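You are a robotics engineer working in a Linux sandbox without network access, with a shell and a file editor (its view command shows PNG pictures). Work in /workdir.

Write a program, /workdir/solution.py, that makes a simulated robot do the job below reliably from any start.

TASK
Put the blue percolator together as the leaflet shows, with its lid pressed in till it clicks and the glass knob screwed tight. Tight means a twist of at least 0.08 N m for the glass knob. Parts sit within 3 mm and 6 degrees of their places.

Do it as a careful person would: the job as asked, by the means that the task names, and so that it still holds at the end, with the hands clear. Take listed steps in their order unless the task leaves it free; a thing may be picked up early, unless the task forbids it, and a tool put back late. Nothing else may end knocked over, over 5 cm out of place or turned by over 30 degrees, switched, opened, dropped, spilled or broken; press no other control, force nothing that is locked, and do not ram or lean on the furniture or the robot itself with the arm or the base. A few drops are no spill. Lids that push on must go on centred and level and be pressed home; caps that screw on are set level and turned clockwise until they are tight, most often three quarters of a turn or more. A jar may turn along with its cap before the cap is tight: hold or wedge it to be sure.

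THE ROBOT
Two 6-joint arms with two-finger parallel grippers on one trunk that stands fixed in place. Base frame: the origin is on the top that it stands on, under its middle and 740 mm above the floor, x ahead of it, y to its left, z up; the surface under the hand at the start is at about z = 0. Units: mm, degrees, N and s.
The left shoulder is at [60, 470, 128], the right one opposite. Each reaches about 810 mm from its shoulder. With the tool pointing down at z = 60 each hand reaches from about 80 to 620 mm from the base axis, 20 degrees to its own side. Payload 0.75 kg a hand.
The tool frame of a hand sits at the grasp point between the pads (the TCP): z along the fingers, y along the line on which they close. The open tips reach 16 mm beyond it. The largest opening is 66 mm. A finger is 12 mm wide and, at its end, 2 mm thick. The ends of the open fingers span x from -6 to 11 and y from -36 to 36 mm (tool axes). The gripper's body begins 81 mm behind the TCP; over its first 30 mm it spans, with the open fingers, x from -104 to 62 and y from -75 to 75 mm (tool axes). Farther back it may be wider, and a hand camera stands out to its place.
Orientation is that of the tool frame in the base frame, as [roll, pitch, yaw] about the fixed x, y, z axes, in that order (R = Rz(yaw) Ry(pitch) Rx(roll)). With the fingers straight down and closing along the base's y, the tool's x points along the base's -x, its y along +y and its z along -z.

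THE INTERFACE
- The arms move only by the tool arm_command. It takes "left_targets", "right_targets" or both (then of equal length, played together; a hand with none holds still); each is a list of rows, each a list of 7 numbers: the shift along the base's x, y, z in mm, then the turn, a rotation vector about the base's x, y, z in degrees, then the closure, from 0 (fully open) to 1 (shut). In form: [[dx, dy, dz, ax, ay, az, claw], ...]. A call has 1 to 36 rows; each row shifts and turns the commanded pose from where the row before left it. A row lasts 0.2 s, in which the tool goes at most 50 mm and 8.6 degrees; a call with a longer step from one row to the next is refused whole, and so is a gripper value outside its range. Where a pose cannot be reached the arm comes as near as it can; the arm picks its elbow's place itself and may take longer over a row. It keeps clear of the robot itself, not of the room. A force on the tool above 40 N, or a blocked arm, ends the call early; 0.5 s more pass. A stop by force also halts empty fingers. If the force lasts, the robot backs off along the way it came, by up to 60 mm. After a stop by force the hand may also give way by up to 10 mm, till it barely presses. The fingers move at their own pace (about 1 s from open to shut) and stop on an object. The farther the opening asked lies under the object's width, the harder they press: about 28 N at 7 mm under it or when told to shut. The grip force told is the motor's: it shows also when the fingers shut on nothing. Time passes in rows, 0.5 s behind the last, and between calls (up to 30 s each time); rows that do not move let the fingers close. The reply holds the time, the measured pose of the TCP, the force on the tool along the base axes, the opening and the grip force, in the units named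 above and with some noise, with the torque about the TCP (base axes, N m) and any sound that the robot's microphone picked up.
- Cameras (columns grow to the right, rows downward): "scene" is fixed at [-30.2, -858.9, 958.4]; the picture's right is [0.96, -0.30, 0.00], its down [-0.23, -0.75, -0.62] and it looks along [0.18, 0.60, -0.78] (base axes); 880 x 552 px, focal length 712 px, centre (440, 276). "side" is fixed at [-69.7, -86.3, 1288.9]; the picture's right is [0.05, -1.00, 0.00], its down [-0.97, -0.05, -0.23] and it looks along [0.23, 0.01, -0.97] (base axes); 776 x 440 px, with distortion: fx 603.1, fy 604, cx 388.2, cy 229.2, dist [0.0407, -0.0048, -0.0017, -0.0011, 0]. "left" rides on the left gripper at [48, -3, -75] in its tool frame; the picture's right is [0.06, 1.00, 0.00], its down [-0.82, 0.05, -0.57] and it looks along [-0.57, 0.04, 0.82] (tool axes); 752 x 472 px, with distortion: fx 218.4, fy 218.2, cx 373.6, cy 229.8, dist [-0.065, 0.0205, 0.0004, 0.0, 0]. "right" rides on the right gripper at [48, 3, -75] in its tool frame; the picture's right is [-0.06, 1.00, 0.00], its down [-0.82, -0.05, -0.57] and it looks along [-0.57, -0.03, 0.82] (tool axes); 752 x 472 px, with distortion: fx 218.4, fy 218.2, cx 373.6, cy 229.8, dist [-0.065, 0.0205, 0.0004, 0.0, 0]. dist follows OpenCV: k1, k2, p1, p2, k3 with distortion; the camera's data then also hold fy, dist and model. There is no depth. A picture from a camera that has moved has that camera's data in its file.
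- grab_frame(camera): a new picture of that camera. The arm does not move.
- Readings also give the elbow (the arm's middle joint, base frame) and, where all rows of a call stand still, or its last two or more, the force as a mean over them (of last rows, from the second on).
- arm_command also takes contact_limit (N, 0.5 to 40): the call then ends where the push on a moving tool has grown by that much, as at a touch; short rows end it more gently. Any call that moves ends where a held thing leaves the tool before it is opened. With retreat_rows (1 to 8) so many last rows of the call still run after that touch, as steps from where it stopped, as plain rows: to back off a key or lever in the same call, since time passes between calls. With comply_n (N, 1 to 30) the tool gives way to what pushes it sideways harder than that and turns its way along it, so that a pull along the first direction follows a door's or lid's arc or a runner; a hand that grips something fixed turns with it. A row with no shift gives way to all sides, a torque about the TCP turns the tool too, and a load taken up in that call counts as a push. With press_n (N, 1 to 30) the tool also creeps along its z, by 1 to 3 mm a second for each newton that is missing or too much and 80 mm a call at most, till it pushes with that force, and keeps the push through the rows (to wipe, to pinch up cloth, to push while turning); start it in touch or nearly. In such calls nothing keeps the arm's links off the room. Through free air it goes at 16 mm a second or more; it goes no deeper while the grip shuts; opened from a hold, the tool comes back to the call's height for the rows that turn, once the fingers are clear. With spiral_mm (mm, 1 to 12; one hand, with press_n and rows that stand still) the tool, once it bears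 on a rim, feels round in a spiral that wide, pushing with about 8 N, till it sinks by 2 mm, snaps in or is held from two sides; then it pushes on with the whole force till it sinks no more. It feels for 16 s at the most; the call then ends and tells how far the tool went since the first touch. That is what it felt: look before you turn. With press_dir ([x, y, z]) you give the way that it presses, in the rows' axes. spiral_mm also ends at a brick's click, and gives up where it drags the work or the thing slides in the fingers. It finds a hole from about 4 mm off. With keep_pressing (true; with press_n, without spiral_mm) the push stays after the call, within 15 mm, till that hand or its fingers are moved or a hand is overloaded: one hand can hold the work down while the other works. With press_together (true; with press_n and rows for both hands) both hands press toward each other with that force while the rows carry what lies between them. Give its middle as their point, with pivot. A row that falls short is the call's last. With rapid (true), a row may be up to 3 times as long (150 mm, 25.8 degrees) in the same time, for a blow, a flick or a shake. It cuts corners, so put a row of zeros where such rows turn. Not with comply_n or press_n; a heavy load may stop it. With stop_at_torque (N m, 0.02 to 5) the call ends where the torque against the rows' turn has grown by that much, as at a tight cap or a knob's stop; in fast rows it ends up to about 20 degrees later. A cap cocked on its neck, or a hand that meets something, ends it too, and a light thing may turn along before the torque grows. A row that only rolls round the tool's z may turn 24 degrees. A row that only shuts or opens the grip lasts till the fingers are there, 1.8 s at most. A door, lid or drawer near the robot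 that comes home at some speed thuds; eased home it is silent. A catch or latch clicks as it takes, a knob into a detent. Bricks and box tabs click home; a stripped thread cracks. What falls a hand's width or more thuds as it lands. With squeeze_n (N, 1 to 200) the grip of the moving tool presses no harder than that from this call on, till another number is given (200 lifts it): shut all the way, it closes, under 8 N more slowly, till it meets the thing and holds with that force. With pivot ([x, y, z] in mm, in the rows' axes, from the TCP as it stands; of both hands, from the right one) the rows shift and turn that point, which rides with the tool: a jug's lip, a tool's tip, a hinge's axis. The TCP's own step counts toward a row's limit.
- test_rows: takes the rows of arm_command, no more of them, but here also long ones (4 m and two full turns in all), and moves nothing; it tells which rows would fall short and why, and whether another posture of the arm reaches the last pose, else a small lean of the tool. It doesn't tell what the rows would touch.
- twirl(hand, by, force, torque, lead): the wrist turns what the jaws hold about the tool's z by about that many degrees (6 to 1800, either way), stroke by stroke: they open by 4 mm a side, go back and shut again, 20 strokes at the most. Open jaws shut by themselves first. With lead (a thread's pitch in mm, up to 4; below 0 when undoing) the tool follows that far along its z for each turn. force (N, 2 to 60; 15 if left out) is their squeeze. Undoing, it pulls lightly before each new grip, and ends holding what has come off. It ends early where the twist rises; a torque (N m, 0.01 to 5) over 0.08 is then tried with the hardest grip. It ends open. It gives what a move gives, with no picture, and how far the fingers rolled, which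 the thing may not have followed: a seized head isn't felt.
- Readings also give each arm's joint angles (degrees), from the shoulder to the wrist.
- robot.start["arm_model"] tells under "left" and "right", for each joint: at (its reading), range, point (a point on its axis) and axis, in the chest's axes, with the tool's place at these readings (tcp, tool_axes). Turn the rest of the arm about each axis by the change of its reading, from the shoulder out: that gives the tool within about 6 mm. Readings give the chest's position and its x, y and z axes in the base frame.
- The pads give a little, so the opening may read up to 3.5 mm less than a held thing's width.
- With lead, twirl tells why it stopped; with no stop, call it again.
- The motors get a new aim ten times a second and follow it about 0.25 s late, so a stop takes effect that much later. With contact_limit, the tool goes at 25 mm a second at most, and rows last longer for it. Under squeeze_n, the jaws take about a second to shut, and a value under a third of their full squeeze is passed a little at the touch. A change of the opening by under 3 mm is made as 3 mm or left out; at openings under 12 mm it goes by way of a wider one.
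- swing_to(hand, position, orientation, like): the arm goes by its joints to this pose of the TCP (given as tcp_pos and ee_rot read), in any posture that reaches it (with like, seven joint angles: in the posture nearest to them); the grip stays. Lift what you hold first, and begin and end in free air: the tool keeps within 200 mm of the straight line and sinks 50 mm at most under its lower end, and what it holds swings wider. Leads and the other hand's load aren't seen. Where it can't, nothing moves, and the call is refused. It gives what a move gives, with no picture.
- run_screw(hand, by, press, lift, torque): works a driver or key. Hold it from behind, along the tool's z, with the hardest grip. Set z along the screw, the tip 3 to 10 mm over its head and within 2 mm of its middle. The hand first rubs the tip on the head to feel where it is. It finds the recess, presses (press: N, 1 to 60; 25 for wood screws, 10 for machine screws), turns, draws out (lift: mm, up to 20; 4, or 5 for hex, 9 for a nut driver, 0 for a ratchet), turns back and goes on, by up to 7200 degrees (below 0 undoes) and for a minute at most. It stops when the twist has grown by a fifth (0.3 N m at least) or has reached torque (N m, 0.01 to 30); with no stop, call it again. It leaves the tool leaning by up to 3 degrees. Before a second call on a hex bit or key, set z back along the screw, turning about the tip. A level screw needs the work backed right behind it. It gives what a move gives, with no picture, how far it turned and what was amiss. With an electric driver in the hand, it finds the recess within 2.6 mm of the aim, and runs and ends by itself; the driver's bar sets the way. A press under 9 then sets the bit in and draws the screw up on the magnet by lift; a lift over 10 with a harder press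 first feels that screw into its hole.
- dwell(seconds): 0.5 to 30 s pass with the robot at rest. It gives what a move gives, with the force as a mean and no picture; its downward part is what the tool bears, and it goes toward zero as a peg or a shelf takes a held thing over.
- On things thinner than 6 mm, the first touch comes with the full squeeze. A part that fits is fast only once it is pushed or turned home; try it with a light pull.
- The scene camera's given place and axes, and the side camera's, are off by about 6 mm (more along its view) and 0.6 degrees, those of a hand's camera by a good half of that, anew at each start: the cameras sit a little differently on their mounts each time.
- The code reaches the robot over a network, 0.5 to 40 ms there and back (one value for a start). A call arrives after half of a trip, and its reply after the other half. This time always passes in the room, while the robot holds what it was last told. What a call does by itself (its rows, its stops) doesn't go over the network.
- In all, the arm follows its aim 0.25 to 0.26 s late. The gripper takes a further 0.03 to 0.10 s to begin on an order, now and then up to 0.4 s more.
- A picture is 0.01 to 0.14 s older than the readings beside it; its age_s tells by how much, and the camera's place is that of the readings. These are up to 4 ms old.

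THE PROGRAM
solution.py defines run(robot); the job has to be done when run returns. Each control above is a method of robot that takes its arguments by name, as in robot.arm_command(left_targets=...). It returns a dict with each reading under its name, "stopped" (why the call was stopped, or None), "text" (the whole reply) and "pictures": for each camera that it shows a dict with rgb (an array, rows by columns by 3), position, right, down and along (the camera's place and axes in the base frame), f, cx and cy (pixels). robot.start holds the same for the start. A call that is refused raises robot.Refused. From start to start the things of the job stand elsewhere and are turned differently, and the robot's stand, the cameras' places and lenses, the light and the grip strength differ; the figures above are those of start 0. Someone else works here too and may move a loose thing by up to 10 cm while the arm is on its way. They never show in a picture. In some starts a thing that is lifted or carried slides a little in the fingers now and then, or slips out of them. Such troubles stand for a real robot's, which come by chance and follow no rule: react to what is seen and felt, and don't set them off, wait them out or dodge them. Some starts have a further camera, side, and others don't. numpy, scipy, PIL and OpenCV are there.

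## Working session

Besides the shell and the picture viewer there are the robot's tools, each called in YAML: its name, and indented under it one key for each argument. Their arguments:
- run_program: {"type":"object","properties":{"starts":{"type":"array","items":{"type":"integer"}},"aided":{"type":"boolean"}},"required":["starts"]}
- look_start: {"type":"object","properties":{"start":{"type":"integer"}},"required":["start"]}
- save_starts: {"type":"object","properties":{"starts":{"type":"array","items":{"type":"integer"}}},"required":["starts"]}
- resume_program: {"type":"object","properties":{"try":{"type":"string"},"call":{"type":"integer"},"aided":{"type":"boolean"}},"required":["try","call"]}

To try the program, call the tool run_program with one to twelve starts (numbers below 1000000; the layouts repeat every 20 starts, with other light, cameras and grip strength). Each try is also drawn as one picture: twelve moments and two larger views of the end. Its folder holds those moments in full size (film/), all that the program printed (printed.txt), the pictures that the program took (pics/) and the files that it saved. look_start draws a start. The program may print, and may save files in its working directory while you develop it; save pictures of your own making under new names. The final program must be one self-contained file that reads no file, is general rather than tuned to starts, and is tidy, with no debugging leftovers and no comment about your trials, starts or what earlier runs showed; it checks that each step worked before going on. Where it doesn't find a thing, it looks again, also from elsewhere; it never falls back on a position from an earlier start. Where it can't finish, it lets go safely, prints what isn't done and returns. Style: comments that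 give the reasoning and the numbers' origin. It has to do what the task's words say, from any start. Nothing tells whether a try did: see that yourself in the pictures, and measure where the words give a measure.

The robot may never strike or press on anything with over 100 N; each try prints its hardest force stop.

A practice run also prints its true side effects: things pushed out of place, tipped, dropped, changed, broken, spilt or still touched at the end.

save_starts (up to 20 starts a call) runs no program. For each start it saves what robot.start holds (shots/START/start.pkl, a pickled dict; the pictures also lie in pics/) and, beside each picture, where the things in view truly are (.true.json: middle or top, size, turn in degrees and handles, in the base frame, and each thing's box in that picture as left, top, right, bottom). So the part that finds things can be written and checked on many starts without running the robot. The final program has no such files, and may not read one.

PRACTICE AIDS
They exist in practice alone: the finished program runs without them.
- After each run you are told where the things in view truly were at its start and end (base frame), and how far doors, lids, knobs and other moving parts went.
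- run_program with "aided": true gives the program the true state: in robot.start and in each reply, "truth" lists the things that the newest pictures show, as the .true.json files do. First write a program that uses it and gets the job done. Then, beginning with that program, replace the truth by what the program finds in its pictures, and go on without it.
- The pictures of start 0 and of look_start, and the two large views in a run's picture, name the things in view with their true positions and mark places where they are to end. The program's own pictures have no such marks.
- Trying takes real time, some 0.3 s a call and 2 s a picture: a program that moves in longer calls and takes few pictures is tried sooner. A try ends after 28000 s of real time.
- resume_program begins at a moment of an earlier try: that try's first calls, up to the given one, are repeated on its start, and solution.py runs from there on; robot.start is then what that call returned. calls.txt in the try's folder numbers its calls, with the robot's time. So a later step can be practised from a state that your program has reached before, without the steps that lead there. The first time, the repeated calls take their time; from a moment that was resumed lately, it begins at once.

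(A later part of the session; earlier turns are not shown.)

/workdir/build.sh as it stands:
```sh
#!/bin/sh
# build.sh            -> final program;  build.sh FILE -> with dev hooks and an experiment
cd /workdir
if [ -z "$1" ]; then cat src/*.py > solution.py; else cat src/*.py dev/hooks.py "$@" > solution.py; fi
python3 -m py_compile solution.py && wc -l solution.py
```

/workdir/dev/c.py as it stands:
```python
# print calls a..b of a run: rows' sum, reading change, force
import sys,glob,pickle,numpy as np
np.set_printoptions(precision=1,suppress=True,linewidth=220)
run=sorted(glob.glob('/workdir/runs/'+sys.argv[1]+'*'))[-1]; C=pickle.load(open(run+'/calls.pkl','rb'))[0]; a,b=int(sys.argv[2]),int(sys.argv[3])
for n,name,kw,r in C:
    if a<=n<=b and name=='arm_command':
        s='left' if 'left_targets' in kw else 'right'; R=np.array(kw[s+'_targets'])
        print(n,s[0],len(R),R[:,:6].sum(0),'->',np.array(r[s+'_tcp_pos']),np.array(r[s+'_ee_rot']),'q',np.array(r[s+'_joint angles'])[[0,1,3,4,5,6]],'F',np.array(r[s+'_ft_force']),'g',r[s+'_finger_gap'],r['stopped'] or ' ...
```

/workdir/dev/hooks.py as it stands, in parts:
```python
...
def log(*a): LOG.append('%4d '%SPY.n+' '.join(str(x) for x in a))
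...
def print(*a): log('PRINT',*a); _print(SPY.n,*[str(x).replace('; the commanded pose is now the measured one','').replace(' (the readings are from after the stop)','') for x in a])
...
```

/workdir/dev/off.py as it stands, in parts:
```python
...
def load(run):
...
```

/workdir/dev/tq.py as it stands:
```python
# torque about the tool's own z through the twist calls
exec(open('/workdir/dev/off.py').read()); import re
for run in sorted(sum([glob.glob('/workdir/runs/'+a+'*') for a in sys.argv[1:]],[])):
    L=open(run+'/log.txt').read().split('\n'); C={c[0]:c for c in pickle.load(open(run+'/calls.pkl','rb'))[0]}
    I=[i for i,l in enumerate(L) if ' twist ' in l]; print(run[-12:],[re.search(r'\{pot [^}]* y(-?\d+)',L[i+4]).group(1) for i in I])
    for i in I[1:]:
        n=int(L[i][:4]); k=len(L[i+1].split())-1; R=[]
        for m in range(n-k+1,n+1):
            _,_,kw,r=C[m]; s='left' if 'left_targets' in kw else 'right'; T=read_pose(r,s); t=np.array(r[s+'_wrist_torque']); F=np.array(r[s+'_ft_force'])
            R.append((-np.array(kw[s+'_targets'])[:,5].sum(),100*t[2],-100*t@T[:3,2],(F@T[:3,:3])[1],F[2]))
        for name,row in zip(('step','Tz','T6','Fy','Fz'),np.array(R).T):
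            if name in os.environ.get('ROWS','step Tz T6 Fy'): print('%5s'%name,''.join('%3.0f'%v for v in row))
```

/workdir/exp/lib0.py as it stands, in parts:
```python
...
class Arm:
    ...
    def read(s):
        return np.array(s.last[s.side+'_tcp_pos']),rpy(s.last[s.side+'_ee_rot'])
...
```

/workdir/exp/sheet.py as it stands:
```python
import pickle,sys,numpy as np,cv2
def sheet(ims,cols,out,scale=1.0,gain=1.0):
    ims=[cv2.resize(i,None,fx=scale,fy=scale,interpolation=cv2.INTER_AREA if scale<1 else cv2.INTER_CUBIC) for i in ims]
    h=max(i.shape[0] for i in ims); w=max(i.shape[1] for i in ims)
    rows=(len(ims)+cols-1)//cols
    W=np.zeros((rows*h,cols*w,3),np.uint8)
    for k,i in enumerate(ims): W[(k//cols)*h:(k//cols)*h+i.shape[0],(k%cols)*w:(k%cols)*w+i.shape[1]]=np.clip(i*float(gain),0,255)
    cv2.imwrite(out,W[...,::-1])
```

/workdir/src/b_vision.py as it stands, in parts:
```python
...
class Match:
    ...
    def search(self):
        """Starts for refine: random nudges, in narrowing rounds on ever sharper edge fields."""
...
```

```bash
cd /workdir && cat runs/032_start206/printed.txt | head -60; ls runs/034_start243; ROWS="step Tz T6 Fy Fz" python3 dev/tq.py 034_start243 034_start236 034_start239 033_start206; grep -n -A5 ' twist ' runs/034_start237/log.txt | cut -c1-260 | head -40
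```

```text
free rel 351.0 pot 170.0 tilt 0 xy [283.0, -109.0] tq 0.01 F 8.9 gap 31.3
pressed rel 351.0 pot 170.0 tilt 0 xy [283.0, -109.0] tq 0.00 F 11.1 gap 31.5
stroke 60 0.06 turned 29.4 stopped in row 16 (right hand): the torque grew by the amount asked; the commanded pose is now the measured one
after rel 322.0 pot 170.0 tilt 0 xy [283.0, -108.0] tq -0.08 F 0.5 gap 31.6
   rest -0.08 F -2.6
   rest -0.05 F -3.4
stroke 60 0.06 turned 2.7 stopped in row 3 (right hand): the torque grew by the amount asked; the commanded pose is now the measured one
after rel 321.0 pot 168.0 tilt 0 xy [282.0, -108.0] tq -0.11 F -2.7 gap 31.6
   rest -0.04 F -3.0
   rest -0.06 F -2.4
stroke 60 0.1 turned 10.3 stopped in row 7 (right hand): the torque grew by the amount asked; the commanded pose is now the measured one
after rel 317.0 pot 162.0 tilt 0 xy [282.0, -106.0] tq -0.11 F -1.8 gap 31.6
   rest -0.06 F -1.8
   rest -0.08 F -2.3
stroke 60 0.1 turned 24.4 stopped in row 15 (right hand): the torque grew by the amount asked; the commanded pose is now the measured one
after rel 315.0 pot 140.0 tilt 0 xy [283.0, -104.0] tq -0.15 F -1.3 gap 31.6
   rest -0.14 F -2.4
   rest -0.12 F -2.7
stroke 60 0.15 turned 36.6 None
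after rel 308.0 pot 111.0 tilt 1 xy [285.0, -105.0] tq 0.06 F 1.2 gap 31.6
   rest 0.06 F 1.4
   rest 0.03 F 0.2
stroke 60 0.2 turned 6.4 None
after rel 307.0 pot 105.0 tilt 7 xy [306.0, -116.0] tq 0.08 F 6.3 gap 31.6
   rest 0.07 F 6.9
   rest 0.05 F 5.6
calls 78 t 579.5 real 264
calls.pkl
calls.txt
dbg
film
film.png
log.txt
pics
printed.txt
solution.py
033_start206 ['-105', '-107', '-107', '-107', '-109']
 step  15 15 15 15 15 15 15 15 15 15 15 15 15 15 15 15
   Tz   0  2  6  4 -2  4  4  2  5  5  4  5  3  6  7  9
   T6   1  2  7  5 -1  4  3  3  6  5  3  4  3  6  7  9
   Fy  -2  5  2  4  6  4  5  1 -1  0 -2 -1 -0  1 -3  5
   Fz   5  2  5  5  9  7  8 12 12  8 10 11  9 13  9 12
 step   8  8  8  8  8
   Tz   5  1  1  1  4
   T6   5  2  3  2  6
   Fy  -2 -1 -3  4 -1
   Fz   5 10 14  6  9
 step   8  8  8  8  8 -0 -0 -0
   Tz   3  3  7  8 17 15 17 12
   T6   3  3  7  9 19 17 19 13
   Fy   0  1  1  1 -3 -3 -4 -3
   Fz   8  8  7 10 15 16 15 16
 step   8 -0 -0 -0
   Tz  19 17 16 14
   T6  20 17 16 14
   Fy  -3 -3 -3 -3
   Fz  12 11 10 10
034_start236 ['-171', '-174', '-174']
 step  15 15 15 15 15 15 15 15 15 15 15 15 15 15 15 15
   Tz   2 10  3  0  4  4  4  5  0  4  3  4  4  3  7  5
   T6   3  9  3 -1  3  3  5  6  1  4  3  4  4  2  7  5
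   Fy  -6  4  4  7  4  6  1  1  1  0 -2 -5 -3  2  3  5
   Fz   9  1  4  6  7  8 11 10  9  8 10 11 10 15 14 11
 step   8  8  8  8 -0 -0 -0
   Tz   1  6 12 17 19 18 15
   T6   1  7 14 20 21 20 17
   Fy  -2 -2 -1  3 -0 -0  0
   Fz  11 13 12 15 15 15 15
034_start239 ['128', '127', '127', '127', '125', '121']
 step  15 15 15 15 15 15 15 15 15 15 15 15 15 15 15 15
   Tz   2  1  4  4  4  6 -1  7  6  5  5  8  6  8  3  4
   T6   1  1  5  3  3  7 -2  7  6  5  4  7  5  9  3  4
   Fy   3  5  6  9  8  6  8  5  1 -3 -4 -3 -7  1  3  3
   Fz   1  3  5  6  6  8  8  9 10  9  9 13  8 15 14 13
 step   8  8  8  8  8
   Tz   5  4  1  4  3
   T6   6  7  3  7  4
   Fy  -0 -3 -2  1  3
   Fz   5  9 12 10 12
 step   8  8  8  8  8
   Tz   2  2  6  2  2
   T6   3  4  6  3  3
   Fy  -1 -6  2  1  6
   Fz   5 13  5  7  7
 step   8  8  8  8  8
   Tz   3  1 13 14 15
   T6   4  3 14 16 17
   Fy  -2 -3 -1  1  4
   Fz   5 12  8  7  8
 step   8 -0 -0 -0
   Tz  21 18 22 17
   T6  21 18 22 17
   Fy   2  2  2  3
   Fz   5  4  4  4
034_start243 ['81', '80', '80']
 step  15 15 15 15 15 15 15 15 15 15 15 15 15 15 15 15
   Tz   2  6  4  0  1  6  3  2  4  2  5  5  9  2  7  7
   T6   1  6  3 -0  1  6  3  2  4  2  5  6  9  3  6  7
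   Fy  -1  1  1  6  7  4  2  3  2  0 -0 -2 -2 -1  3  5
   Fz  11 11 10 10  8 10 11 10 11  9  9  9 12 12 14 12
 step   8  8  8 -0 -0 -0
   Tz   4 10 16 18 16 17
   T6   2  9 15 17 16 17
   Fy  -2  1  2  2  3  3
   Fz  15 12 14 14 13 14
111: 354   twist False 
112-        tq -3 7 6 6 3 12 
113-        Fz 7 -3 0 0 3 2 
114-        z  173.7 174.1 174.0 173.8 173.5 173.6 gap 32.0
115- 355     {knob [247.0, -15.0] t0 y-91 z154.0} {lid [247.0, -15.0] t0 y-155 z129.0} {pot [246.0, -16.0] t0 y-100 z0.0}
116- 359 screw
--
123: 401   twist False 
124-        tq 0 7 6 6 4 7 2 6 3 4 9 8 9 9 2 -2 
125-        Fz 5 2 4 6 6 7 10 9 12 9 9 10 8 11 18 17 
126-        z  180.3 180.6 180.5 180.4 180.3 180.1 179.8 179.5 179.2 179.2 178.5 178.1 177.6 177.1 176.5 176.1 gap 31.1
127- 402     {knob [246.0, -12.0] t0 y27 z151.0} {lid [246.0, -12.0] t0 y-159 z129.0} {pot [246.0, -13.0] t0 y-104 z0.0}
128- 405 screw
--
135: 435   twist False 
136-        tq 1 0 2 5 17 12 
137-        Fz 12 4 5 8 4 4 
138-        z  177.8 177.9 178.0 177.6 177.7 177.7 gap 30.8
139- 436     {knob [246.0, -12.0] t0 y-13 z150.0} {lid [246.0, -12.0] t0 y-159 z129.0} {pot [246.0, -14.0] t0 y-104 z0.0}
140- 440 screw
--
147: 473   twist True 
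148-        tq 14 16 19 15 23 16 9 35 
149-        Fz 7 4 6 7 14 13 12 6 
150-        z  176.5 176.6 176.7 176.7 176.5 176.5 176.5 176.8 gap 30.8
151- 474     {knob [247.0, -13.0] t0 y-47 z150.0} {lid [247.0, -13.0] t0 y-173 z129.0} {pot [246.0, -15.0] t0 y-115 z0.0}
152- 479 PRINT The percolator is put together.
```

```bash
cd /workdir && cat > tmp/heard.py <<'E'
import glob,pickle,collections,sys
exec(open('/workdir/dev/off.py').read())
H=collections.Counter()
for d in sorted(glob.glob('/workdir/runs/0[23]*/calls.pkl')):
    try: C=pickle.load(open(d,'rb'))[0]
    except Exception as e: continue
    for c in C:
        h=c[3].get('heard')
        if h: H[str(h)]+=1
print(H)
E
python3 tmp/heard.py; sed -n 95,116p runs/034_start237/log.txt | cut -c1-220; for r in 229 231 232 239; do grep -m1 -A4 ' twist ' runs/034_start$r/log.txt | cut -c1-200; done
```

```text
Counter({'snap': 92, 'thud': 23})
 302 add knob
 302 pick knob ('right', array([ -8., 211.,  24.,   0.,   0.,   0.,  -0.]), 'Grip', None)
 307   look knob 0.71/52/s1 
 310   look knob 0.80/53/s1 
 313   approach 3 calls [-0.2 -0.3 -0.6] drag 4.7
 318   lower True 5 calls [-0.3  0.5 -0.5] F 4.7 drag 4.6
 320   lower True 2 calls [ 0.7  1.  -0. ] F 4.6 drag 4.6
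 322   look knob 0.71/60/s2 
 327   look ~knob 0.73/38/s2 ~knob 0.73/38/s2 ~knob 0.79/38/s1 knob 0.73/38/s2 | hand [ 2.8  0.1 23.1] lean [ 2.7 -0.5] gap 32.4 {knob [268.0, -499.0] t0 y139 z35.0}
 327 fit right knob 218.32121185309165
 332   look ~knob 0.64/36/s2 ~knob 0.66/37/s2 ~knob 0.66/37/s0 knob 0.64/36/s2 lid 0.79/141/s5 | hand [ 3.   0.1 23.7] lean [ 1.5 -0.5] gap 31.7 {knob [208.0, -40.0] t3 y-3 z186.0}
 335   approach 2 calls [-1.  -0.6  0.1] drag 4.0
 337   look ~knob 0.66/36/s1 ~knob 0.66/36/s1 ~knob 0.68/35/s1 knob 0.66/36/s1 lid 0.90/69/s6 | hand [ 3.1  0.2 23.9] lean [ 1.1 -0.8] gap 31.7 {knob [240.0, -14.0] t1 y-3 z166.0}
 339   approach 2 calls [0.3 0.4 1.3] drag 3.0
 348   lower False 9 calls [-1.2  0.3 -5.2] F 8.6 drag 4.0
 348 screw
 354   twist False 
        tq -3 7 6 6 3 12 
        Fz 7 -3 0 0 3 2 
        z  173.7 174.1 174.0 173.8 173.5 173.6 gap 32.0
 355     {knob [247.0, -15.0] t0 y-91 z154.0} {lid [247.0, -15.0] t0 y-155 z129.0} {pot [246.0, -16.0] t0 y-100 z0.0}
 359 screw
 514   twist False 
        tq 3 -1 3 5 4 0 
        Fz -2 -4 1 2 3 10 
        z  179.0 179.1 178.7 178.8 178.5 178.3 gap 32.2
 515     {knob [319.0, -129.0] t0 y89 z153.0} {lid [319.0, -129.0] t0 y113 z129.0} {pot [319.0, -130.0] t0 y-91 z0.0}
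 533   twist False 
        tq 2 5 2 3 0 4 
        Fz 9 11 5 8 10 10 
        z  175.5 175.3 175.3 175.2 175.0 174.8 gap 31.8
 534     {knob [172.0, -130.0] t0 y91 z153.0} {lid [173.0, -130.0] t0 y26 z129.0} {pot [174.0, -129.0] t0 y19 z0.0}
 460   twist False 
        tq 3 5 0 5 5 7 
        Fz 6 6 8 8 8 9 
        z  171.9 171.6 171.4 171.2 170.7 170.7 gap 31.7
 461     {knob [155.0, -123.0] t0 y92 z153.0} {lid [155.0, -123.0] t0 y-114 z129.0} {pot [153.0, -122.0] t0 y161 z0.0}
 458   twist False 
        tq 5 1 3 2 -1 5 
        Fz 4 8 6 1 1 1 
        z  177.6 177.6 177.4 177.4 177.5 174.8 gap 32.2
 459     {knob [253.0, -71.0] t0 y178 z154.0} {lid [253.0, -71.0] t0 y2 z129.0} {pot [252.0, -70.0] t0 y128 z0.0}
```

```bash
cd /workdir && python3 dev/c.py 034_start237 340 358 | cut -c1-220; cat > tmp/first.py <<'E'
exec(open('/workdir/dev/off.py').read()); import re
for run in sorted(sum([glob.glob('/workdir/runs/'+a+'*') for a in sys.argv[1:]],[])):
    L=open(run+'/log.txt').read().split('\n'); C={c[0]:c for c in pickle.load(open(run+'/calls.pkl','rb'))[0]}
    I=[i for i,l in enumerate(L) if ' twist ' in l]
    if not I: continue
    i=I[0]; y=lambda l:float(re.search(r'\{pot [^}]* y(-?\d+)',l).group(1))
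    P=[y(l) for l in L[:i] if '{pot' in l]
    n=int(L[i][:4]); k=len(L[i+1].split())-1; R=[]
    for m in range(n-k,n+1):
        _,_,kw,r=C[m]; s='left' if 'left_targets' in kw else 'right'
        R.append((np.array(kw[s+'_targets'])[:,2].sum(),r[s+'_ft_force'][2]))
    R=np.array(R)
    w=lambda a:round((a+180)%360-180)
    print(run[-12:],'pre',w(P[-1]-P[0]),'1st',w(y(L[i+4])-P[-1]),'all',w(y(L[I[-1]+4])-P[0]),'dz',R[1:,0].round(1),'F',R[:,1].round(0))
E
python3 tmp/first.py 030 033 034
```

```text
340 r 1 [ 0.3  0.8 -2.   0.   0.   0. ] -> [238.7  -9.1 178.8] [174.1  -4.8  41.6] q [  71.8   27.1   61.2   -7.5   90.5 -149.7] F [-0.4 -1.6 -0.5] g 31.7 
341 r 1 [ 0.2  0.5 -2.   0.   0.   0. ] -> [238.9  -7.6 178.6] [174.3  -5.1  41.6] q [  71.8   27.1   61.3   -7.5   90.  -149.7] F [2.2 6.7 3.8] g 31.7 
342 r 1 [-0.2 -0.7 -2.   0.   0.   0. ] -> [239.1  -8.3 175.2] [174.3  -5.   41.6] q [  71.8   27.1   61.9   -7.5   89.5 -149.6] F [2.6 7.6 4.8] g 31.7 
343 r 1 [ 0.  0. -2.  0.  0.  0.] -> [240.4  -8.1 173.6] [174.3  -5.2  41.5] q [  71.7   27.1   62.3   -7.6   89.  -149.6] F [ 4.8 12.1  5.1] g 32.0 
344 r 1 [-1.2 -0.5  0.   0.   0.   0. ] -> [240.4  -8.1 173.5] [174.3  -5.3  41.5] q [  71.7   27.    62.4   -7.6   88.9 -149.6] F [ 5.3 13.5  8.4] g 32.0 
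345 r 1 [-1.2 -0.5  0.   0.   0.   0. ] -> [240.2  -8.6 173.7] [174.4  -5.5  41.4] q [  71.7   26.7   62.9   -7.6   88.5 -149.5] F [ 6.6 15.9  7.5] g 32.0 
346 r 1 [-1.1 -0.2  0.   0.   0.   0. ] -> [240.1  -8.6 173.7] [174.4  -5.5  41.3] q [  71.7   26.7   62.9   -7.6   88.5 -149.3] F [ 6.  13.9  5.8] g 32.0 
347 r 1 [-1.  -0.2  0.   0.   0.   0. ] -> [240.2  -8.9 173.8] [174.4  -5.5  41.3] q [  71.7   26.6   63.    -7.6   88.5 -149.2] F [ 6.5 15.5  7. ] g 32.0 
348 r 1 [-1.   0.3 -2.   0.   0.   0. ] -> [240.1  -9.1 173.8] [174.5  -5.6  41.1] q [  71.7   26.6   63.1   -7.6   88.4 -149.1] F [ 7.4 14.6  8.6] g 32.0 
349 r 4 [ -0.5   0.9  -0.4   1.8  -0.5 -14.9] -> [239.6  -9.4 173.7] [175.5  -7.3  26.2] q [  72.1   26.5   63.3   -8.4   88.4 -133.8] F [ 7.  12.1  7.3] g 32.0 
350 r 4 [ -0.    1.9  -0.8   1.8  -0.5 -14.9] -> [232.6  -8.4 174.1] [176.9  -8.1  11.5] q [  73.    26.6   63.    -8.6   89.2 -118.3] F [-2.5 -9.5 -3.1] g 32.0 
351 r 4 [  5.3   2.1  -1.4   1.8  -0.5 -14.9] -> [232.6  -5.1 174. ] [178.7  -8.8  -3.2] q [  73.2   27.7   61.2   -8.9   90.2 -103.7] F [ -5.  -12.    0.5] g 32.0 
352 r 4 [  5.4   0.3  -1.4   1.8  -0.5 -14.9] -> [233.4  -2.7 173.8] [-179.3   -9.1  -17.8] q [ 73.3  28.6  59.9  -9.1  91.  -89.3] F [ -5.7 -12.8   0.2] g 32.0 
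353 r 4 [  5.2  -0.6  -1.5   1.8  -0.5 -14.9] -> [234.8  -1.3 173.5] [-177.4   -8.8  -32.3] q [ 73.2  29.3  58.7  -9.3  91.8 -75.1] F [-5.1 -6.7  3.1] g 32.0 
354 r 4 [  4.4  -1.6  -1.5   1.8  -0.5 -14.9] -> [245.8  -4.1 173.6] [-175.2   -8.   -48.3] q [ 72.   29.8  58.   -9.4  92.1 -60.5] F [-4.  -9.7  2.1] g 32.0 
356 r 1 [0. 0. 0. 0. 0. 0.] -> [245.8  -4.1 173.6] [-175.2   -8.   -48.3] q [ 72.   29.8  58.   -9.4  92.1 -60.5] F [-4.  -9.4  1.8] g 32.0 
357 r 3 [0. 0. 0. 0. 0. 0.] -> [250.4  -6.4 171.1] [-175.4   -8.4  -49. ] q [ 71.5  29.8  58.3  -9.6  92.1 -60.2] F [-0.2  1.4  4.1] g 58.0 
358 r 4 [-0.5  0.4 45.1  0.1  0.1 -1.2] -> [249.7  -5.9 211.3] [-176.    -8.5  -50.4] q [ 71.5  32.   46.9  -9.6 102.  -60.4] F [ -5.  -15.5  -6.1] g 58.0 
030_start200 pre 0 1st 0 all -6 dz [ 0.2 -1.5 -1.5 -1.2 -0.9 -0.9] F [11.  4.  3.  6.  8.  8.  8.]
030_start201 pre -1 1st 1 all -3 dz [-0.5 -1.5 -1.5 -1.5 -1.5 -1.5] F [ 9. -6. -2. -4. -1. -1. -1.]
030_start202 pre 1 1st 0 all -2 dz [ 0.5 -1.5 -0.7 -1.5 -0.3 -1. ] F [13.  5.  8.  6. 10.  8.  9.]
030_start203 pre -1 1st 0 all -2 dz [-0.5 -0.  -1.5 -0.4 -1.2 -0.5] F [ 8. 10.  0.  8.  6.  8.  7.]
030_start204 pre 0 1st 0 all -5 dz [ 0.1 -1.5  0.6 -0.9  0.2 -1.5] F [10.  4. 11.  6. 10.  4.  8.]
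030_start205 pre 0 1st 0 all -2 dz [ 0.7 -1.5 -0.8 -1.1 -0.6 -0.1] F [13.  6.  8.  7.  9. 10. 11.]
030_start206 pre -1 1st -1 all -45 dz [ 0.3 -1.5 -1.5  0.  -1.2  0.8] F [11.  1.  3. 10.  6. 13.  9.]
030_start207 pre 0 1st 3 all -9 dz [ 0.1 -1.2 -1.5 -1.5 -1.5 -1.5] F [10.  6. -1.  1.  4.  5.  7.]
030_start208 pre -1 1st -1 all -3 dz [-0.6 -1.5 -1.5 -1.5 -0.4  0.1] F [ 8.  3.  2.  3.  8. 10.  8.]
030_start209 pre 0 1st 0 all 0 dz [-0.5  0.2  0.5  0.2  0.3 -1.5] F [10. 13. 14. 12. 13.  5. 10.]
030_start210 pre 0 1st -1 all -2 dz [ 0.2 -1.4  0.8  0.8 -1.5 -1.3] F [11.  6. 13. 12.  4.  5. 13.]
030_start211 pre 0 1st -1 all -2 dz [-0.4 -1.5 -1.5 -1.2 -1.5 -0.6] F [ 8.  3. -1.  6.  4.  7. 11.]
033_start206 pre -1 1st -3 all -8 dz [-0.1 -0.2 -0.5 -1.5 -1.5 -1.5] F [9. 9. 8. 2. 0. 2. 4.]
033_start214 pre 0 1st 0 all -4 dz [-0.1 -1.  -1.1 -0.2 -0.3 -0.3] F [10.  7.  7. 10.  9.  9. 11.]
033_start216 pre 1 1st 0 all -3 dz [-0.4 -1.5 -1.5 -0.9 -0.8 -0.5] F [8. 1. 2. 6. 7. 8. 8.]
033_start220 pre 0 1st 0 all -3 dz [-0.4 -1.5 -1.5 -1.2 -0.7 -0.6] F [9. 3. 2. 6. 8. 8. 8.]
033_start222 pre 1 1st -2 all -5 dz [-0.2 -1.5 -1.5 -1.5 -1.5 -1.3] F [9. 1. 4. 3. 4. 5. 8.]
033_start224 pre 0 1st 0 all -4 dz [ 0.5  0.3 -1.4 -0.1 -0.8 -1. ] F [11. 10.  4.  9.  7.  6.  7.]
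033_start225 pre 0 1st -1 all -2 dz [ 0.3 -0.5 -0.2 -0.9 -0.3 -0.6] F [11.  8.  9.  7.  9.  8.  8.]
033_start226 pre -1 1st 0 all -5 dz [ 0.3 -1.5 -1.5 -1.  -0.8 -1. ] F [11.  2.  5.  7.  8.  7. 10.]
033_start227 pre 1 1st -2 all -3 dz [ 0.2 -1.5 -1.5 -0.6 -1.5 -0.6] F [11.  2.  5.  8.  4.  8.  9.]
033_start228 pre -1 1st 0 all -6 dz [ 0.2 -1.4 -0.6 -0.2 -0.3  0. ] F [11.  5.  8.  9.  9. 10.  7.]
/033_start64 pre 0 1st -1 all -5 dz [ 0.8  0.1  0.1  0.4  0.1 -1.5] F [13. 10. 10. 11. 10.  4.  6.]
/033_start82 pre 0 1st 1 all -6 dz [-0.1 -1.5 -1.  -0.3 -1.4 -1. ] F [10.  3.  7.  9.  5.  6.  8.]
034_start229 pre 0 1st -1 all -6 dz [-0.4 -1.4 -1.4 -1.4 -1.5 -1.5] F [ 8. -2. -4.  1.  2.  3. 10.]
034_start230 pre 0 1st -2 all -14 dz [-0.1 -1.5 -1.5 -1.5 -1.  -1. ] F [10. -1.  2.  4.  7.  7.  8.]
034_start231 pre 0 1st -1 all -6 dz [-0.1 -0.5 -0.  -1.5 -0.9 -0.1] F [10.  9. 11.  5.  8. 10. 10.]
034_start232 pre 0 1st -1 all -4 dz [-0.  -1.2 -1.  -0.6 -0.4 -0.5] F [10.  6.  6.  8.  8.  8.  9.]
034_start233 pre 0 1st 0 all -1 dz [-0.4 -0.1 -1.2  0.  -0.   0.1] F [ 9. 10.  6. 10. 10. 11. 11.]
034_start234 pre 0 1st -1 all -5 dz [ 0.3 -0.4  0.1 -1.5  0.2 -1.4] F [12. 10. 11.  6. 12.  6. 11.]
034_start235 pre 0 1st 0 all -5 dz [-0.6 -1.5 -0.3 -0.7 -0.8  0.5] F [ 8.  4.  9.  8.  8. 12.  9.]
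034_start236 pre 1 1st -1 all -3 dz [-0.4 -1.1 -1.5 -1.5 -1.4 -0.9] F [8. 6. 1. 0. 4. 6. 9.]
034_start237 pre 0 1st -27 all -42 dz [-0.4 -0.8 -1.4 -1.4 -1.5 -1.5] F [ 9.  7. -3.  0.  0.  3.  2.]
034_start238 pre -1 1st 0 all -4 dz [ 0.  -1.5 -1.3 -1.5 -0.1 -0.5] F [10.  5.  6.  5. 10.  8.  8.]
034_start239 pre 0 1st 0 all -7 dz [-0.6 -1.6 -0.5 -1.1 -1.5 -1.5] F [7. 4. 8. 6. 1. 1. 1.]
034_start243 pre -2 1st 1 all -2 dz [ 0.2 -1.4 -1.4 -0.3 -0.6 -0.4] F [11.  3.  5.  9.  8.  9. 14.]
```

```bash
cd /workdir && ./build.sh && awk 'length>115' src/*.py | wc -l && grep -n -i -E "truth|pickle|open\(|debug|SPY|import " solution.py; cp solution.py tmp/final_v2.py; sed -n 1,60p solution.py
```

```text
2012 solution.py
0
10:import copy
11:import itertools
12:from collections import namedtuple
14:import cv2
15:import numpy as np
"""Puts the blue percolator together: stem, basket, spreader plate, lid, glass knob.

The bores of basket and plate clear the stem by about half a millimetre, while the arms'
readings are off by millimetres and degrees. So every picture of a hand camera is matched
with the outlines of the round parts, and one Kalman filter learns from the matches both
where the parts are and how each arm's readings err. All moves are aimed with what it learnt.

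Units: mm, degrees, N. A pose is a 4 x 4 matrix, in the base frame unless said otherwise.
"""
import copy
import itertools
from collections import namedtuple

import cv2
import numpy as np


class Setback(Exception):
    """A step went wrong in a way that may be put right."""


class Failed(Exception):
    """The job can't be finished."""


# ---------------------------------------------------------------- geometry

UP = np.array([0.0, 0.0, 1.0])
norm = np.linalg.norm


def turn(v):
    """The matrix of a rotation vector."""
    return cv2.Rodrigues(np.radians(np.array(v, float)))[0]


def turn_of(R):
    """The rotation vector of a matrix (cv2.Rodrigues rounds small turns to zero)."""
    v = np.array([R[2, 1] - R[1, 2], R[0, 2] - R[2, 0], R[1, 0] - R[0, 1]]) / 2
    sin, cos = norm(v), (np.trace(R) - 1) / 2
    if cos < -0.99:
        return np.degrees(cv2.Rodrigues(np.ascontiguousarray(R))[0].ravel())
    return np.degrees(v * (np.arctan2(sin, cos) / sin if sin > 1e-12 else 1.0))


def pose(place=(0, 0, 0), R=None):
    T = np.eye(4)
    T[:3, 3] = place
    if R is not None:
        T[:3, :3] = R
    return T


def nudged(T, d):
    """T shifted by d[:3] and turned about its own origin by d[3:], both in the outer axes."""
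    return pose(T[:3, 3] + d[:3], turn(d[3:]) @ T[:3, :3])


def gap_between(A, B):
    """The d for which nudged(A, d) is B."""
```

run_program:
  starts: [300,301,302,303,304,305,306,307,308,309,310,311]

```text
start 300: the program ran to its end; ended at 549 s after 537 calls; force stops 0; side effects: none; picture: runs/035_start300/film.png
truly, at the start (base frame, mm): percolator pot middle [270.0, -100.0, 68.0], turned 17.0 degrees; pump stem middle [85.0, -50.0, 68.0], turned 91.0 degrees; percolator basket middle [4.0, 141.0, 23.0], turned -179.0 degrees; spreader plate middle [118.0, 247.0, 9.0], turned -97.0 degrees; percolator lid middle [179.0, -320.0, 14.0], turned 18.0 degrees; glass knob middle [232.0, -505.0, 15.0], turned 30.0 degrees; leaflet middle [453.0, -439.0, 133.0], turned -71.0 degrees
truly, at the end (base frame, mm): percolator pot middle [268.0, -98.0, 68.0], turned 13.0 degrees; pump stem middle [267.0, -99.0, 72.0], turned 63.0 degrees; percolator basket middle [267.0, -98.0, 98.0], turned 115.0 degrees; spreader plate middle [267.0, -98.0, 125.0], turned -126.0 degrees; percolator lid middle [266.0, -98.0, 143.0], turned 21.0 degrees; glass knob middle [266.0, -98.0, 165.0], turned -114.0 degrees; leaflet middle [453.0, -439.0, 133.0], turned -71.0 degrees
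The percolator is put together.

start 301: the program ran to its end; ended at 502 s after 502 calls; force stops 0; side effects: none; picture: runs/035_start301/film.png
truly, at the start (base frame, mm): percolator pot middle [218.0, 18.0, 68.0], turned -13.0 degrees; pump stem middle [310.0, 141.0, 68.0], turned 179.0 degrees; percolator basket middle [-4.0, 146.0, 23.0], turned 174.0 degrees; spreader plate middle [431.0, 187.0, 9.0], turned 47.0 degrees; percolator lid middle [47.0, -140.0, 14.0], turned -171.0 degrees; glass knob middle [191.0, -487.0, 15.0], turned 156.0 degrees; leaflet middle [398.0, -383.0, 133.0], turned -91.0 degrees
truly, at the end (base frame, mm): percolator pot middle [215.0, 10.0, 68.0], turned -20.0 degrees; pump stem middle [213.0, 10.0, 72.0], turned 151.0 degrees; percolator basket middle [212.0, 10.0, 98.0], turned -161.0 degrees; spreader plate middle [212.0, 11.0, 125.0], turned -38.0 degrees; percolator lid middle [213.0, 11.0, 143.0], turned 54.0 degrees; glass knob middle [213.0, 11.0, 165.0], turned 20.0 degrees; leaflet middle [398.0, -383.0, 133.0], turned -91.0 degrees
The percolator is put together.

start 302: the program ran to its end; ended at 553 s after 554 calls; force stops 0; side effects: none; picture: runs/035_start302/film.png
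truly, at the start (base frame, mm): percolator pot middle [243.0, 73.0, 68.0], turned -130.0 degrees; pump stem middle [323.0, 421.0, 68.0], turned -153.0 degrees; percolator basket middle [135.0, 313.0, 23.0], turned -32.0 degrees; spreader plate middle [335.0, 255.0, 9.0], turned -148.0 degrees; percolator lid middle [218.0, -280.0, 14.0], turned -125.0 degrees; glass knob middle [321.0, -417.0, 15.0], turned 124.0 degrees; leaflet middle [490.0, -453.0, 133.0], turned -93.0 degrees
truly, at the end (base frame, mm): percolator pot middle [231.0, 65.0, 68.0], turned -173.0 degrees; pump stem middle [233.0, 65.0, 72.0], turned 114.0 degrees; percolator basket middle [232.0, 65.0, 98.0], turned -74.0 degrees; spreader plate middle [233.0, 65.0, 125.0], turned 151.0 degrees; percolator lid middle [233.0, 65.0, 143.0], turned 95.0 degrees; glass knob middle [233.0, 65.0, 165.0], turned 74.0 degrees; leaflet middle [490.0, -453.0, 133.0], turned -93.0 degrees
Setback: the plate isn't where it was.
The percolator is put together.

start 303: the program ran to its end; ended at 516 s after 527 calls; force stops 0; side effects: none; picture: runs/035_start303/film.png
truly, at the start (base frame, mm): percolator pot middle [257.0, 195.0, 68.0], turned 82.0 degrees; pump stem middle [147.0, -22.0, 68.0], turned -53.0 degrees; percolator basket middle [33.0, 180.0, 23.0], turned 169.0 degrees; spreader plate middle [-84.0, 251.0, 9.0], turned -83.0 degrees; percolator lid middle [217.0, -137.0, 14.0], turned 98.0 degrees; glass knob middle [86.0, -115.0, 15.0], turned 124.0 degrees; leaflet middle [469.0, -252.0, 133.0], turned -80.0 degrees
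truly, at the end (base frame, mm): percolator pot middle [258.0, 195.0, 68.0], turned 78.0 degrees; pump stem middle [258.0, 194.0, 72.0], turned -32.0 degrees; percolator basket middle [258.0, 194.0, 98.0], turned -155.0 degrees; spreader plate middle [258.0, 193.0, 125.0], turned -18.0 degrees; percolator lid middle [258.0, 194.0, 143.0], turned 112.0 degrees; glass knob middle [258.0, 194.0, 165.0], turned -41.0 degrees; leaflet middle [469.0, -252.0, 133.0], turned -80.0 degrees
The percolator is put together.

start 304: the program ran to its end; ended at 604 s after 585 calls; force stops 0; side effects: none; picture: runs/035_start304/film.png
truly, at the start (base frame, mm): percolator pot middle [205.0, -159.0, 68.0], turned 16.0 degrees; pump stem middle [375.0, -122.0, 68.0], turned 6.0 degrees; percolator basket middle [285.0, 358.0, 23.0], turned -92.0 degrees; spreader plate middle [491.0, 231.0, 9.0], turned -21.0 degrees; percolator lid middle [332.0, -397.0, 14.0], turned 104.0 degrees; glass knob middle [200.0, -427.0, 15.0], turned 48.0 degrees; leaflet middle [596.0, -386.0, 133.0], turned -101.0 degrees
truly, at the end (base frame, mm): percolator pot middle [205.0, -158.0, 68.0], turned 11.0 degrees; pump stem middle [203.0, -158.0, 72.0], turned 16.0 degrees; percolator basket middle [204.0, -158.0, 98.0], turned -133.0 degrees; spreader plate middle [204.0, -158.0, 125.0], turned -60.0 degrees; percolator lid middle [204.0, -158.0, 143.0], turned 147.0 degrees; glass knob middle [204.0, -158.0, 165.0], turned -120.0 degrees; leaflet middle [596.0, -386.0, 133.0], turned -101.0 degrees
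Setback: the basket isn't where it was.
The percolator is put together.

start 305: the program ran to its end; ended at 545 s after 544 calls; force stops 0; side effects: none; picture: runs/035_start305/film.png
truly, at the start (base frame, mm): percolator pot middle [217.0, -224.0, 68.0], turned -23.0 degrees; pump stem middle [210.0, -53.0, 68.0], turned 167.0 degrees; percolator basket middle [117.0, 188.0, 23.0], turned -128.0 degrees; spreader plate middle [470.0, 175.0, 9.0], turned -34.0 degrees; percolator lid middle [357.0, -665.0, 14.0], turned -24.0 degrees; glass knob middle [324.0, -439.0, 15.0], turned -7.0 degrees; leaflet middle [613.0, -342.0, 133.0], turned -101.0 degrees
truly, at the end (base frame, mm): percolator pot middle [217.0, -223.0, 68.0], turned -26.0 degrees; pump stem middle [216.0, -223.0, 72.0], turned 155.0 degrees; percolator basket middle [216.0, -222.0, 98.0], turned -132.0 degrees; spreader plate middle [216.0, -223.0, 125.0], turned -56.0 degrees; percolator lid middle [216.0, -222.0, 143.0], turned 63.0 degrees; glass knob middle [216.0, -222.0, 165.0], turned -174.0 degrees; leaflet middle [613.0, -342.0, 133.0], turned -101.0 degrees
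The percolator is put together.

start 306: the program ran to its end; ended at 637 s after 631 calls; force stops 0; side effects: none; picture: runs/035_start306/film.png
truly, at the start (base frame, mm): percolator pot middle [281.0, -113.0, 68.0], turned -101.0 degrees; pump stem middle [144.0, 78.0, 68.0], turned 38.0 degrees; percolator basket middle [325.0, 86.0, 23.0], turned -67.0 degrees; spreader plate middle [88.0, 252.0, 9.0], turned -134.0 degrees; percolator lid middle [284.0, -434.0, 14.0], turned 124.0 degrees; glass knob middle [261.0, -276.0, 15.0], turned 177.0 degrees; leaflet middle [505.0, -477.0, 133.0], turned -105.0 degrees
truly, at the end (base frame, mm): percolator pot middle [280.0, -113.0, 68.0], turned -102.0 degrees; pump stem middle [281.0, -112.0, 72.0], turned 13.0 degrees; percolator basket middle [281.0, -112.0, 98.0], turned -145.0 degrees; spreader plate middle [282.0, -112.0, 125.0], turned -157.0 degrees; percolator lid middle [281.0, -112.0, 143.0], turned 164.0 degrees; glass knob middle [281.0, -112.0, 165.0], turned 28.0 degrees; leaflet middle [505.0, -477.0, 133.0], turned -105.0 degrees
The percolator is put together.

start 307: the program ran to its end; ended at 617 s after 623 calls; force stops 0; side effects: none; picture: runs/035_start307/film.png
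truly, at the start (base frame, mm): percolator pot middle [237.0, -69.0, 68.0], turned 171.0 degrees; pump stem middle [285.0, 125.0, 68.0], turned -57.0 degrees; percolator basket middle [274.0, 253.0, 23.0], turned 164.0 degrees; spreader plate middle [294.0, 385.0, 9.0], turned -90.0 degrees; percolator lid middle [280.0, -218.0, 14.0], turned 105.0 degrees; glass knob middle [414.0, -372.0, 15.0], turned 98.0 degrees; leaflet middle [684.0, -300.0, 133.0], turned -81.0 degrees
truly, at the end (base frame, mm): percolator pot middle [239.0, -70.0, 68.0], turned 164.0 degrees; pump stem middle [240.0, -70.0, 72.0], turned -108.0 degrees; percolator basket middle [241.0, -70.0, 98.0], turned -2.0 degrees; spreader plate middle [241.0, -70.0, 125.0], turned 42.0 degrees; percolator lid middle [240.0, -70.0, 143.0], turned 128.0 degrees; glass knob middle [240.0, -70.0, 165.0], turned -74.0 degrees
Setback: the left arm stopped: stopped in row 11 (left hand): the held thing left the tool; the commanded pose is now the measured one.
Setback: the plate isn't where it was.
Setback: the right arm stopped: stopped in row 1 (right hand): the held thing left the tool; the commanded pose is now the measured one.
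The percolator is put together.

start 308: the program ran to its end; ended at 602 s after 571 calls; force stops 0; side effects: none; picture: runs/035_start308/film.png
truly, at the start (base frame, mm): percolator pot middle [223.0, -169.0, 68.0], turned -24.0 degrees; pump stem middle [337.0, 134.0, 68.0], turned 83.0 degrees; percolator basket middle [242.0, 144.0, 23.0], turned -80.0 degrees; spreader plate middle [372.0, 302.0, 9.0], turned 55.0 degrees; percolator lid middle [361.0, -354.0, 14.0], turned 100.0 degrees; glass knob middle [234.0, -498.0, 15.0], turned 166.0 degrees; leaflet middle [608.0, -424.0, 133.0], turned -86.0 degrees
truly, at the end (base frame, mm): percolator pot middle [221.0, -172.0, 68.0], turned -31.0 degrees; pump stem middle [220.0, -171.0, 72.0], turned 47.0 degrees; percolator basket middle [220.0, -171.0, 98.0], turned -111.0 degrees; spreader plate middle [220.0, -171.0, 125.0], turned -3.0 degrees; percolator lid middle [219.0, -171.0, 143.0], turned 129.0 degrees; glass knob middle [219.0, -171.0, 165.0], turned 16.0 degrees; leaflet middle [608.0, -424.0, 133.0], turned -86.0 degrees
The percolator is put together.

start 309: the program ran to its end; ended at 564 s after 584 calls; force stops 0; side effects: none; picture: runs/035_start309/film.png
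truly, at the start (base frame, mm): percolator pot middle [317.0, -129.0, 68.0], turned -90.0 degrees; pump stem middle [212.0, 162.0, 68.0], turned -179.0 degrees; percolator basket middle [39.0, 110.0, 23.0], turned 40.0 degrees; spreader plate middle [336.0, 328.0, 9.0], turned -34.0 degrees; percolator lid middle [126.0, -183.0, 14.0], turned 138.0 degrees; glass knob middle [332.0, -545.0, 15.0], turned -39.0 degrees; leaflet middle [562.0, -371.0, 133.0], turned -86.0 degrees
truly, at the end (base frame, mm): percolator pot middle [319.0, -129.0, 68.0], turned -95.0 degrees; pump stem middle [319.0, -127.0, 72.0], turned 148.0 degrees; percolator basket middle [319.0, -127.0, 98.0], turned -50.0 degrees; spreader plate middle [319.0, -127.0, 125.0], turned -111.0 degrees; percolator lid middle [319.0, -127.0, 143.0], turned 107.0 degrees; glass knob middle [319.0, -127.0, 165.0], turned 172.0 degrees; leaflet middle [562.0, -371.0, 133.0], turned -86.0 degrees
The percolator is put together.

start 310: the program ran to its end; ended at 604 s after 596 calls; force stops 0; side effects: none; picture: runs/035_start310/film.png
truly, at the start (base frame, mm): percolator pot middle [257.0, -58.0, 68.0], turned 174.0 degrees; pump stem middle [61.0, -92.0, 68.0], turned 41.0 degrees; percolator basket middle [170.0, 154.0, 23.0], turned -31.0 degrees; spreader plate middle [281.0, 164.0, 9.0], turned -145.0 degrees; percolator lid middle [39.0, -307.0, 14.0], turned 55.0 degrees; glass knob middle [200.0, -516.0, 15.0], turned 136.0 degrees; leaflet middle [413.0, -463.0, 133.0], turned -99.0 degrees
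truly, at the end (base frame, mm): percolator pot middle [259.0, -62.0, 68.0], turned 168.0 degrees; pump stem middle [261.0, -63.0, 72.0], turned 19.0 degrees; percolator basket middle [261.0, -63.0, 98.0], turned -174.0 degrees; spreader plate middle [261.0, -63.0, 125.0], turned 67.0 degrees; percolator lid middle [261.0, -62.0, 143.0], turned 54.0 degrees; glass knob middle [261.0, -62.0, 165.0], turned -18.0 degrees; leaflet middle [413.0, -463.0, 133.0], turned -99.0 degrees
Setback: the right arm stopped: stopped in row 1 (right hand): the held thing left the tool; the commanded pose is now the measured one.
Setback: the right arm stopped: stopped in row 6 (right hand): the held thing left the tool; the commanded pose is now the measured one.
The percolator is put together.

start 311: the program ran to its end; ended at 609 s after 609 calls; force stops 0; side effects: none; picture: runs/035_start311/film.png
truly, at the start (base frame, mm): percolator pot middle [174.0, -129.0, 68.0], turned 20.0 degrees; pump stem middle [188.0, 73.0, 68.0], turned -150.0 degrees; percolator basket middle [74.0, 205.0, 23.0], turned -119.0 degrees; spreader plate middle [215.0, 330.0, 9.0], turned 139.0 degrees; percolator lid middle [226.0, -317.0, 14.0], turned -3.0 degrees; glass knob middle [106.0, -318.0, 15.0], turned 36.0 degrees; leaflet middle [458.0, -364.0, 133.0], turned -85.0 degrees
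truly, at the end (base frame, mm): percolator pot middle [174.0, -127.0, 68.0], turned 14.0 degrees; pump stem middle [173.0, -127.0, 72.0], turned -161.0 degrees; percolator basket middle [173.0, -127.0, 98.0], turned -108.0 degrees; spreader plate middle [172.0, -127.0, 125.0], turned 96.0 degrees; percolator lid middle [172.0, -128.0, 143.0], turned 19.0 degrees; glass knob middle [172.0, -128.0, 165.0], turned 174.0 degrees; leaflet middle [458.0, -364.0, 133.0], turned -85.0 degrees
Setback: the basket isn't where it was.
The percolator is put together.
```

View /workdir/runs/035_start302/film.png

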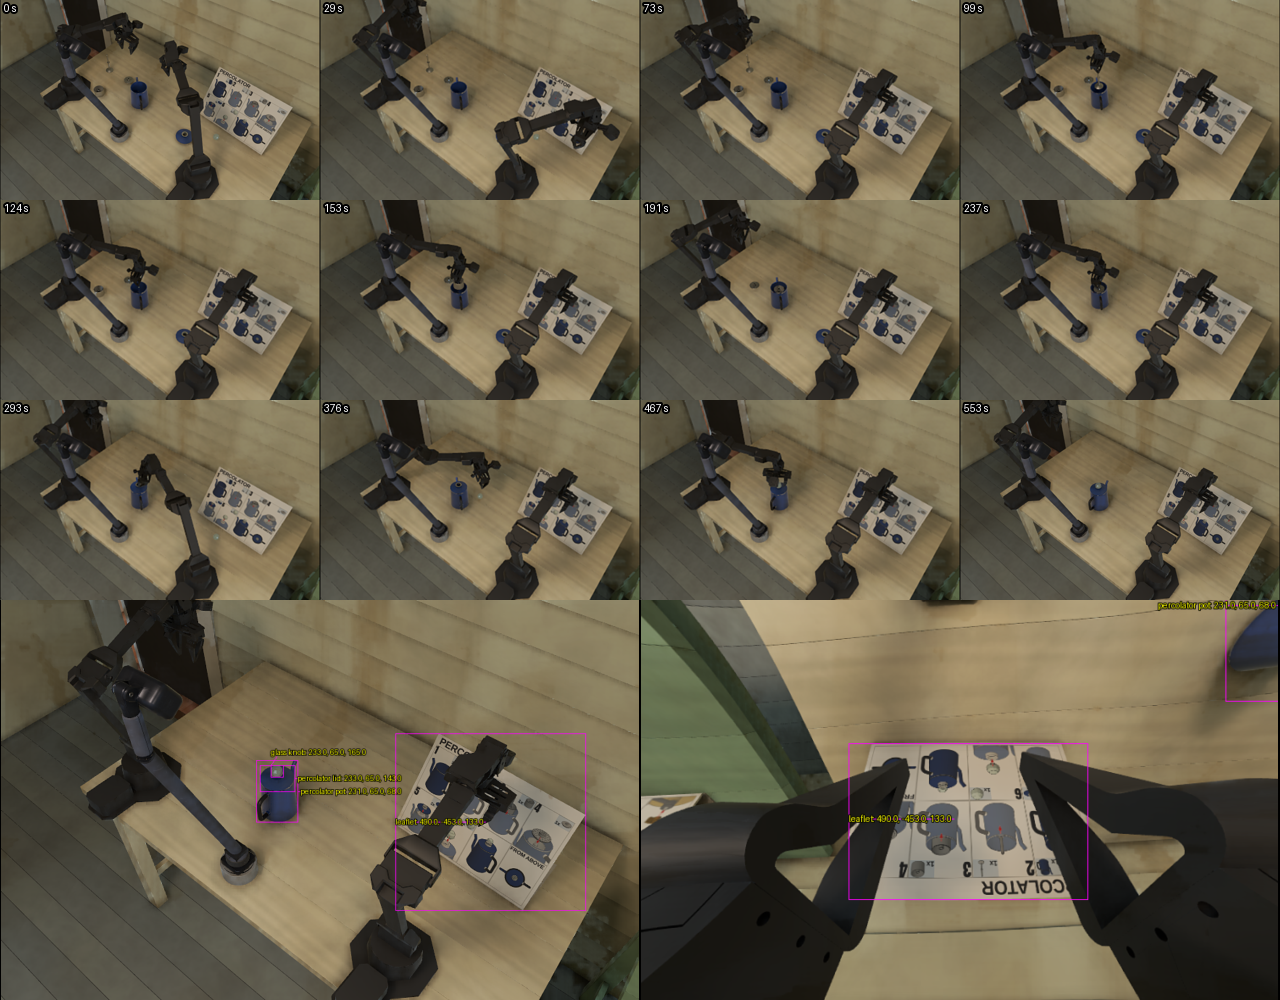

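```bash
cd /workdir; ls runs/035_start302 runs/035_start302/film; tail -n 150 runs/035_start302/calls.txt | cut -c1-200 | awk 'NR%1==0' | tail -n 130
```

```text
runs/035_start302:
calls.txt
film
film.png
pics
printed.txt
solution.py

runs/035_start302/film:
00_0s.png
01_29s.png
02_73s.png
03_99s.png
04_124s.png
05_153s.png
06_191s.png
07_237s.png
08_293s.png
09_376s.png
10_467s.png
11_553s.png
425 428.5 s arm_command
426 429.2 s arm_command
427 429.9 s arm_command
428 429.9 s grab_frame
429 430.7 s arm_command
430 431.4 s arm_command
431 432.1 s arm_command
432 432.9 s arm_command
433 433.6 s arm_command
434 434.3 s arm_command
435 435.0 s arm_command
436 435.7 s arm_command
437 436.4 s arm_command
438 437.1 s arm_command
439 437.9 s arm_command
440 438.6 s arm_command
441 438.6 s grab_frame
442 440.3 s arm_command
443 441.1 s arm_command
444 441.8 s arm_command
445 442.5 s arm_command
446 443.2 s arm_command
447 444.4 s arm_command
448 445.8 s arm_command
449 447.1 s arm_command
450 448.4 s arm_command
451 449.7 s arm_command
452 451.0 s arm_command
453 452.5 s arm_command
454 453.9 s arm_command
455 455.2 s arm_command
456 456.5 s arm_command
457 457.8 s arm_command
458 459.1 s arm_command
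459 460.4 s arm_command
460 461.8 s arm_command
461 463.1 s arm_command
462 464.4 s arm_command
463 465.1 s arm_command
464 466.6 s arm_command
465 467.7 s arm_command
466 469.0 s arm_command
467 476.1 s arm_command
468 476.9 s arm_command
469 477.6 s arm_command
470 477.6 s grab_frame
471 478.4 s arm_command
472 479.1 s arm_command
473 479.8 s arm_command
474 480.5 s arm_command
475 481.3 s arm_command
476 482.0 s arm_command
477 482.7 s arm_command
478 483.4 s arm_command
479 484.1 s arm_command
480 484.8 s arm_command
481 485.5 s arm_command
482 485.5 s grab_frame
483 487.1 s arm_command
484 487.8 s arm_command
485 488.6 s arm_command
486 489.3 s arm_command
487 490.0 s arm_command
488 491.1 s arm_command
489 492.2 s arm_command
490 493.3 s arm_command
491 494.4 s arm_command
492 495.6 s arm_command
493 496.3 s arm_command
494 497.8 s arm_command
495 498.9 s arm_command
496 500.1 s arm_command
497 502.3 s arm_command
498 503.0 s arm_command
499 503.7 s arm_command
500 503.7 s grab_frame
501 504.5 s arm_command
502 505.2 s arm_command
503 505.9 s arm_command
504 506.7 s arm_command
505 507.4 s arm_command
506 508.1 s arm_command
507 508.8 s arm_command
508 509.5 s arm_command
509 510.2 s arm_command
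510 510.9 s arm_command
511 511.7 s arm_command
512 511.7 s grab_frame
513 513.3 s arm_command
514 514.0 s arm_command
515 514.7 s arm_command
516 515.4 s arm_command
517 516.5 s arm_command
518 517.7 s arm_command
519 518.8 s arm_command
520 519.9 s arm_command
521 521.1 s arm_command
522 521.8 s arm_command
523 522.5 s arm_command
524 523.2 s arm_command
525 524.0 s arm_command
526 525.5 s arm_command
527 526.6 s arm_command
528 527.8 s arm_command
529 530.1 s arm_command
530 530.9 s arm_command
531 531.6 s arm_command
532 531.6 s grab_frame
533 532.4 s arm_command
534 533.1 s arm_command
535 533.8 s arm_command
536 534.5 s arm_command
537 535.2 s arm_command
538 536.0 s arm_command
539 536.7 s arm_command
540 537.4 s arm_command
541 538.1 s arm_command
542 538.8 s arm_command
543 538.8 s grab_frame
544 540.4 s arm_command
545 541.1 s arm_command
546 541.8 s arm_command
547 542.5 s arm_command
548 543.3 s arm_command
549 544.4 s arm_command
550 545.1 s arm_command
551 546.6 s arm_command
552 547.8 s arm_command
553 548.5 s arm_command
554 553.2 s arm_command
```

```bash
cd /workdir && ./build.sh exp/none.py
```

```text
2120 solution.py
```

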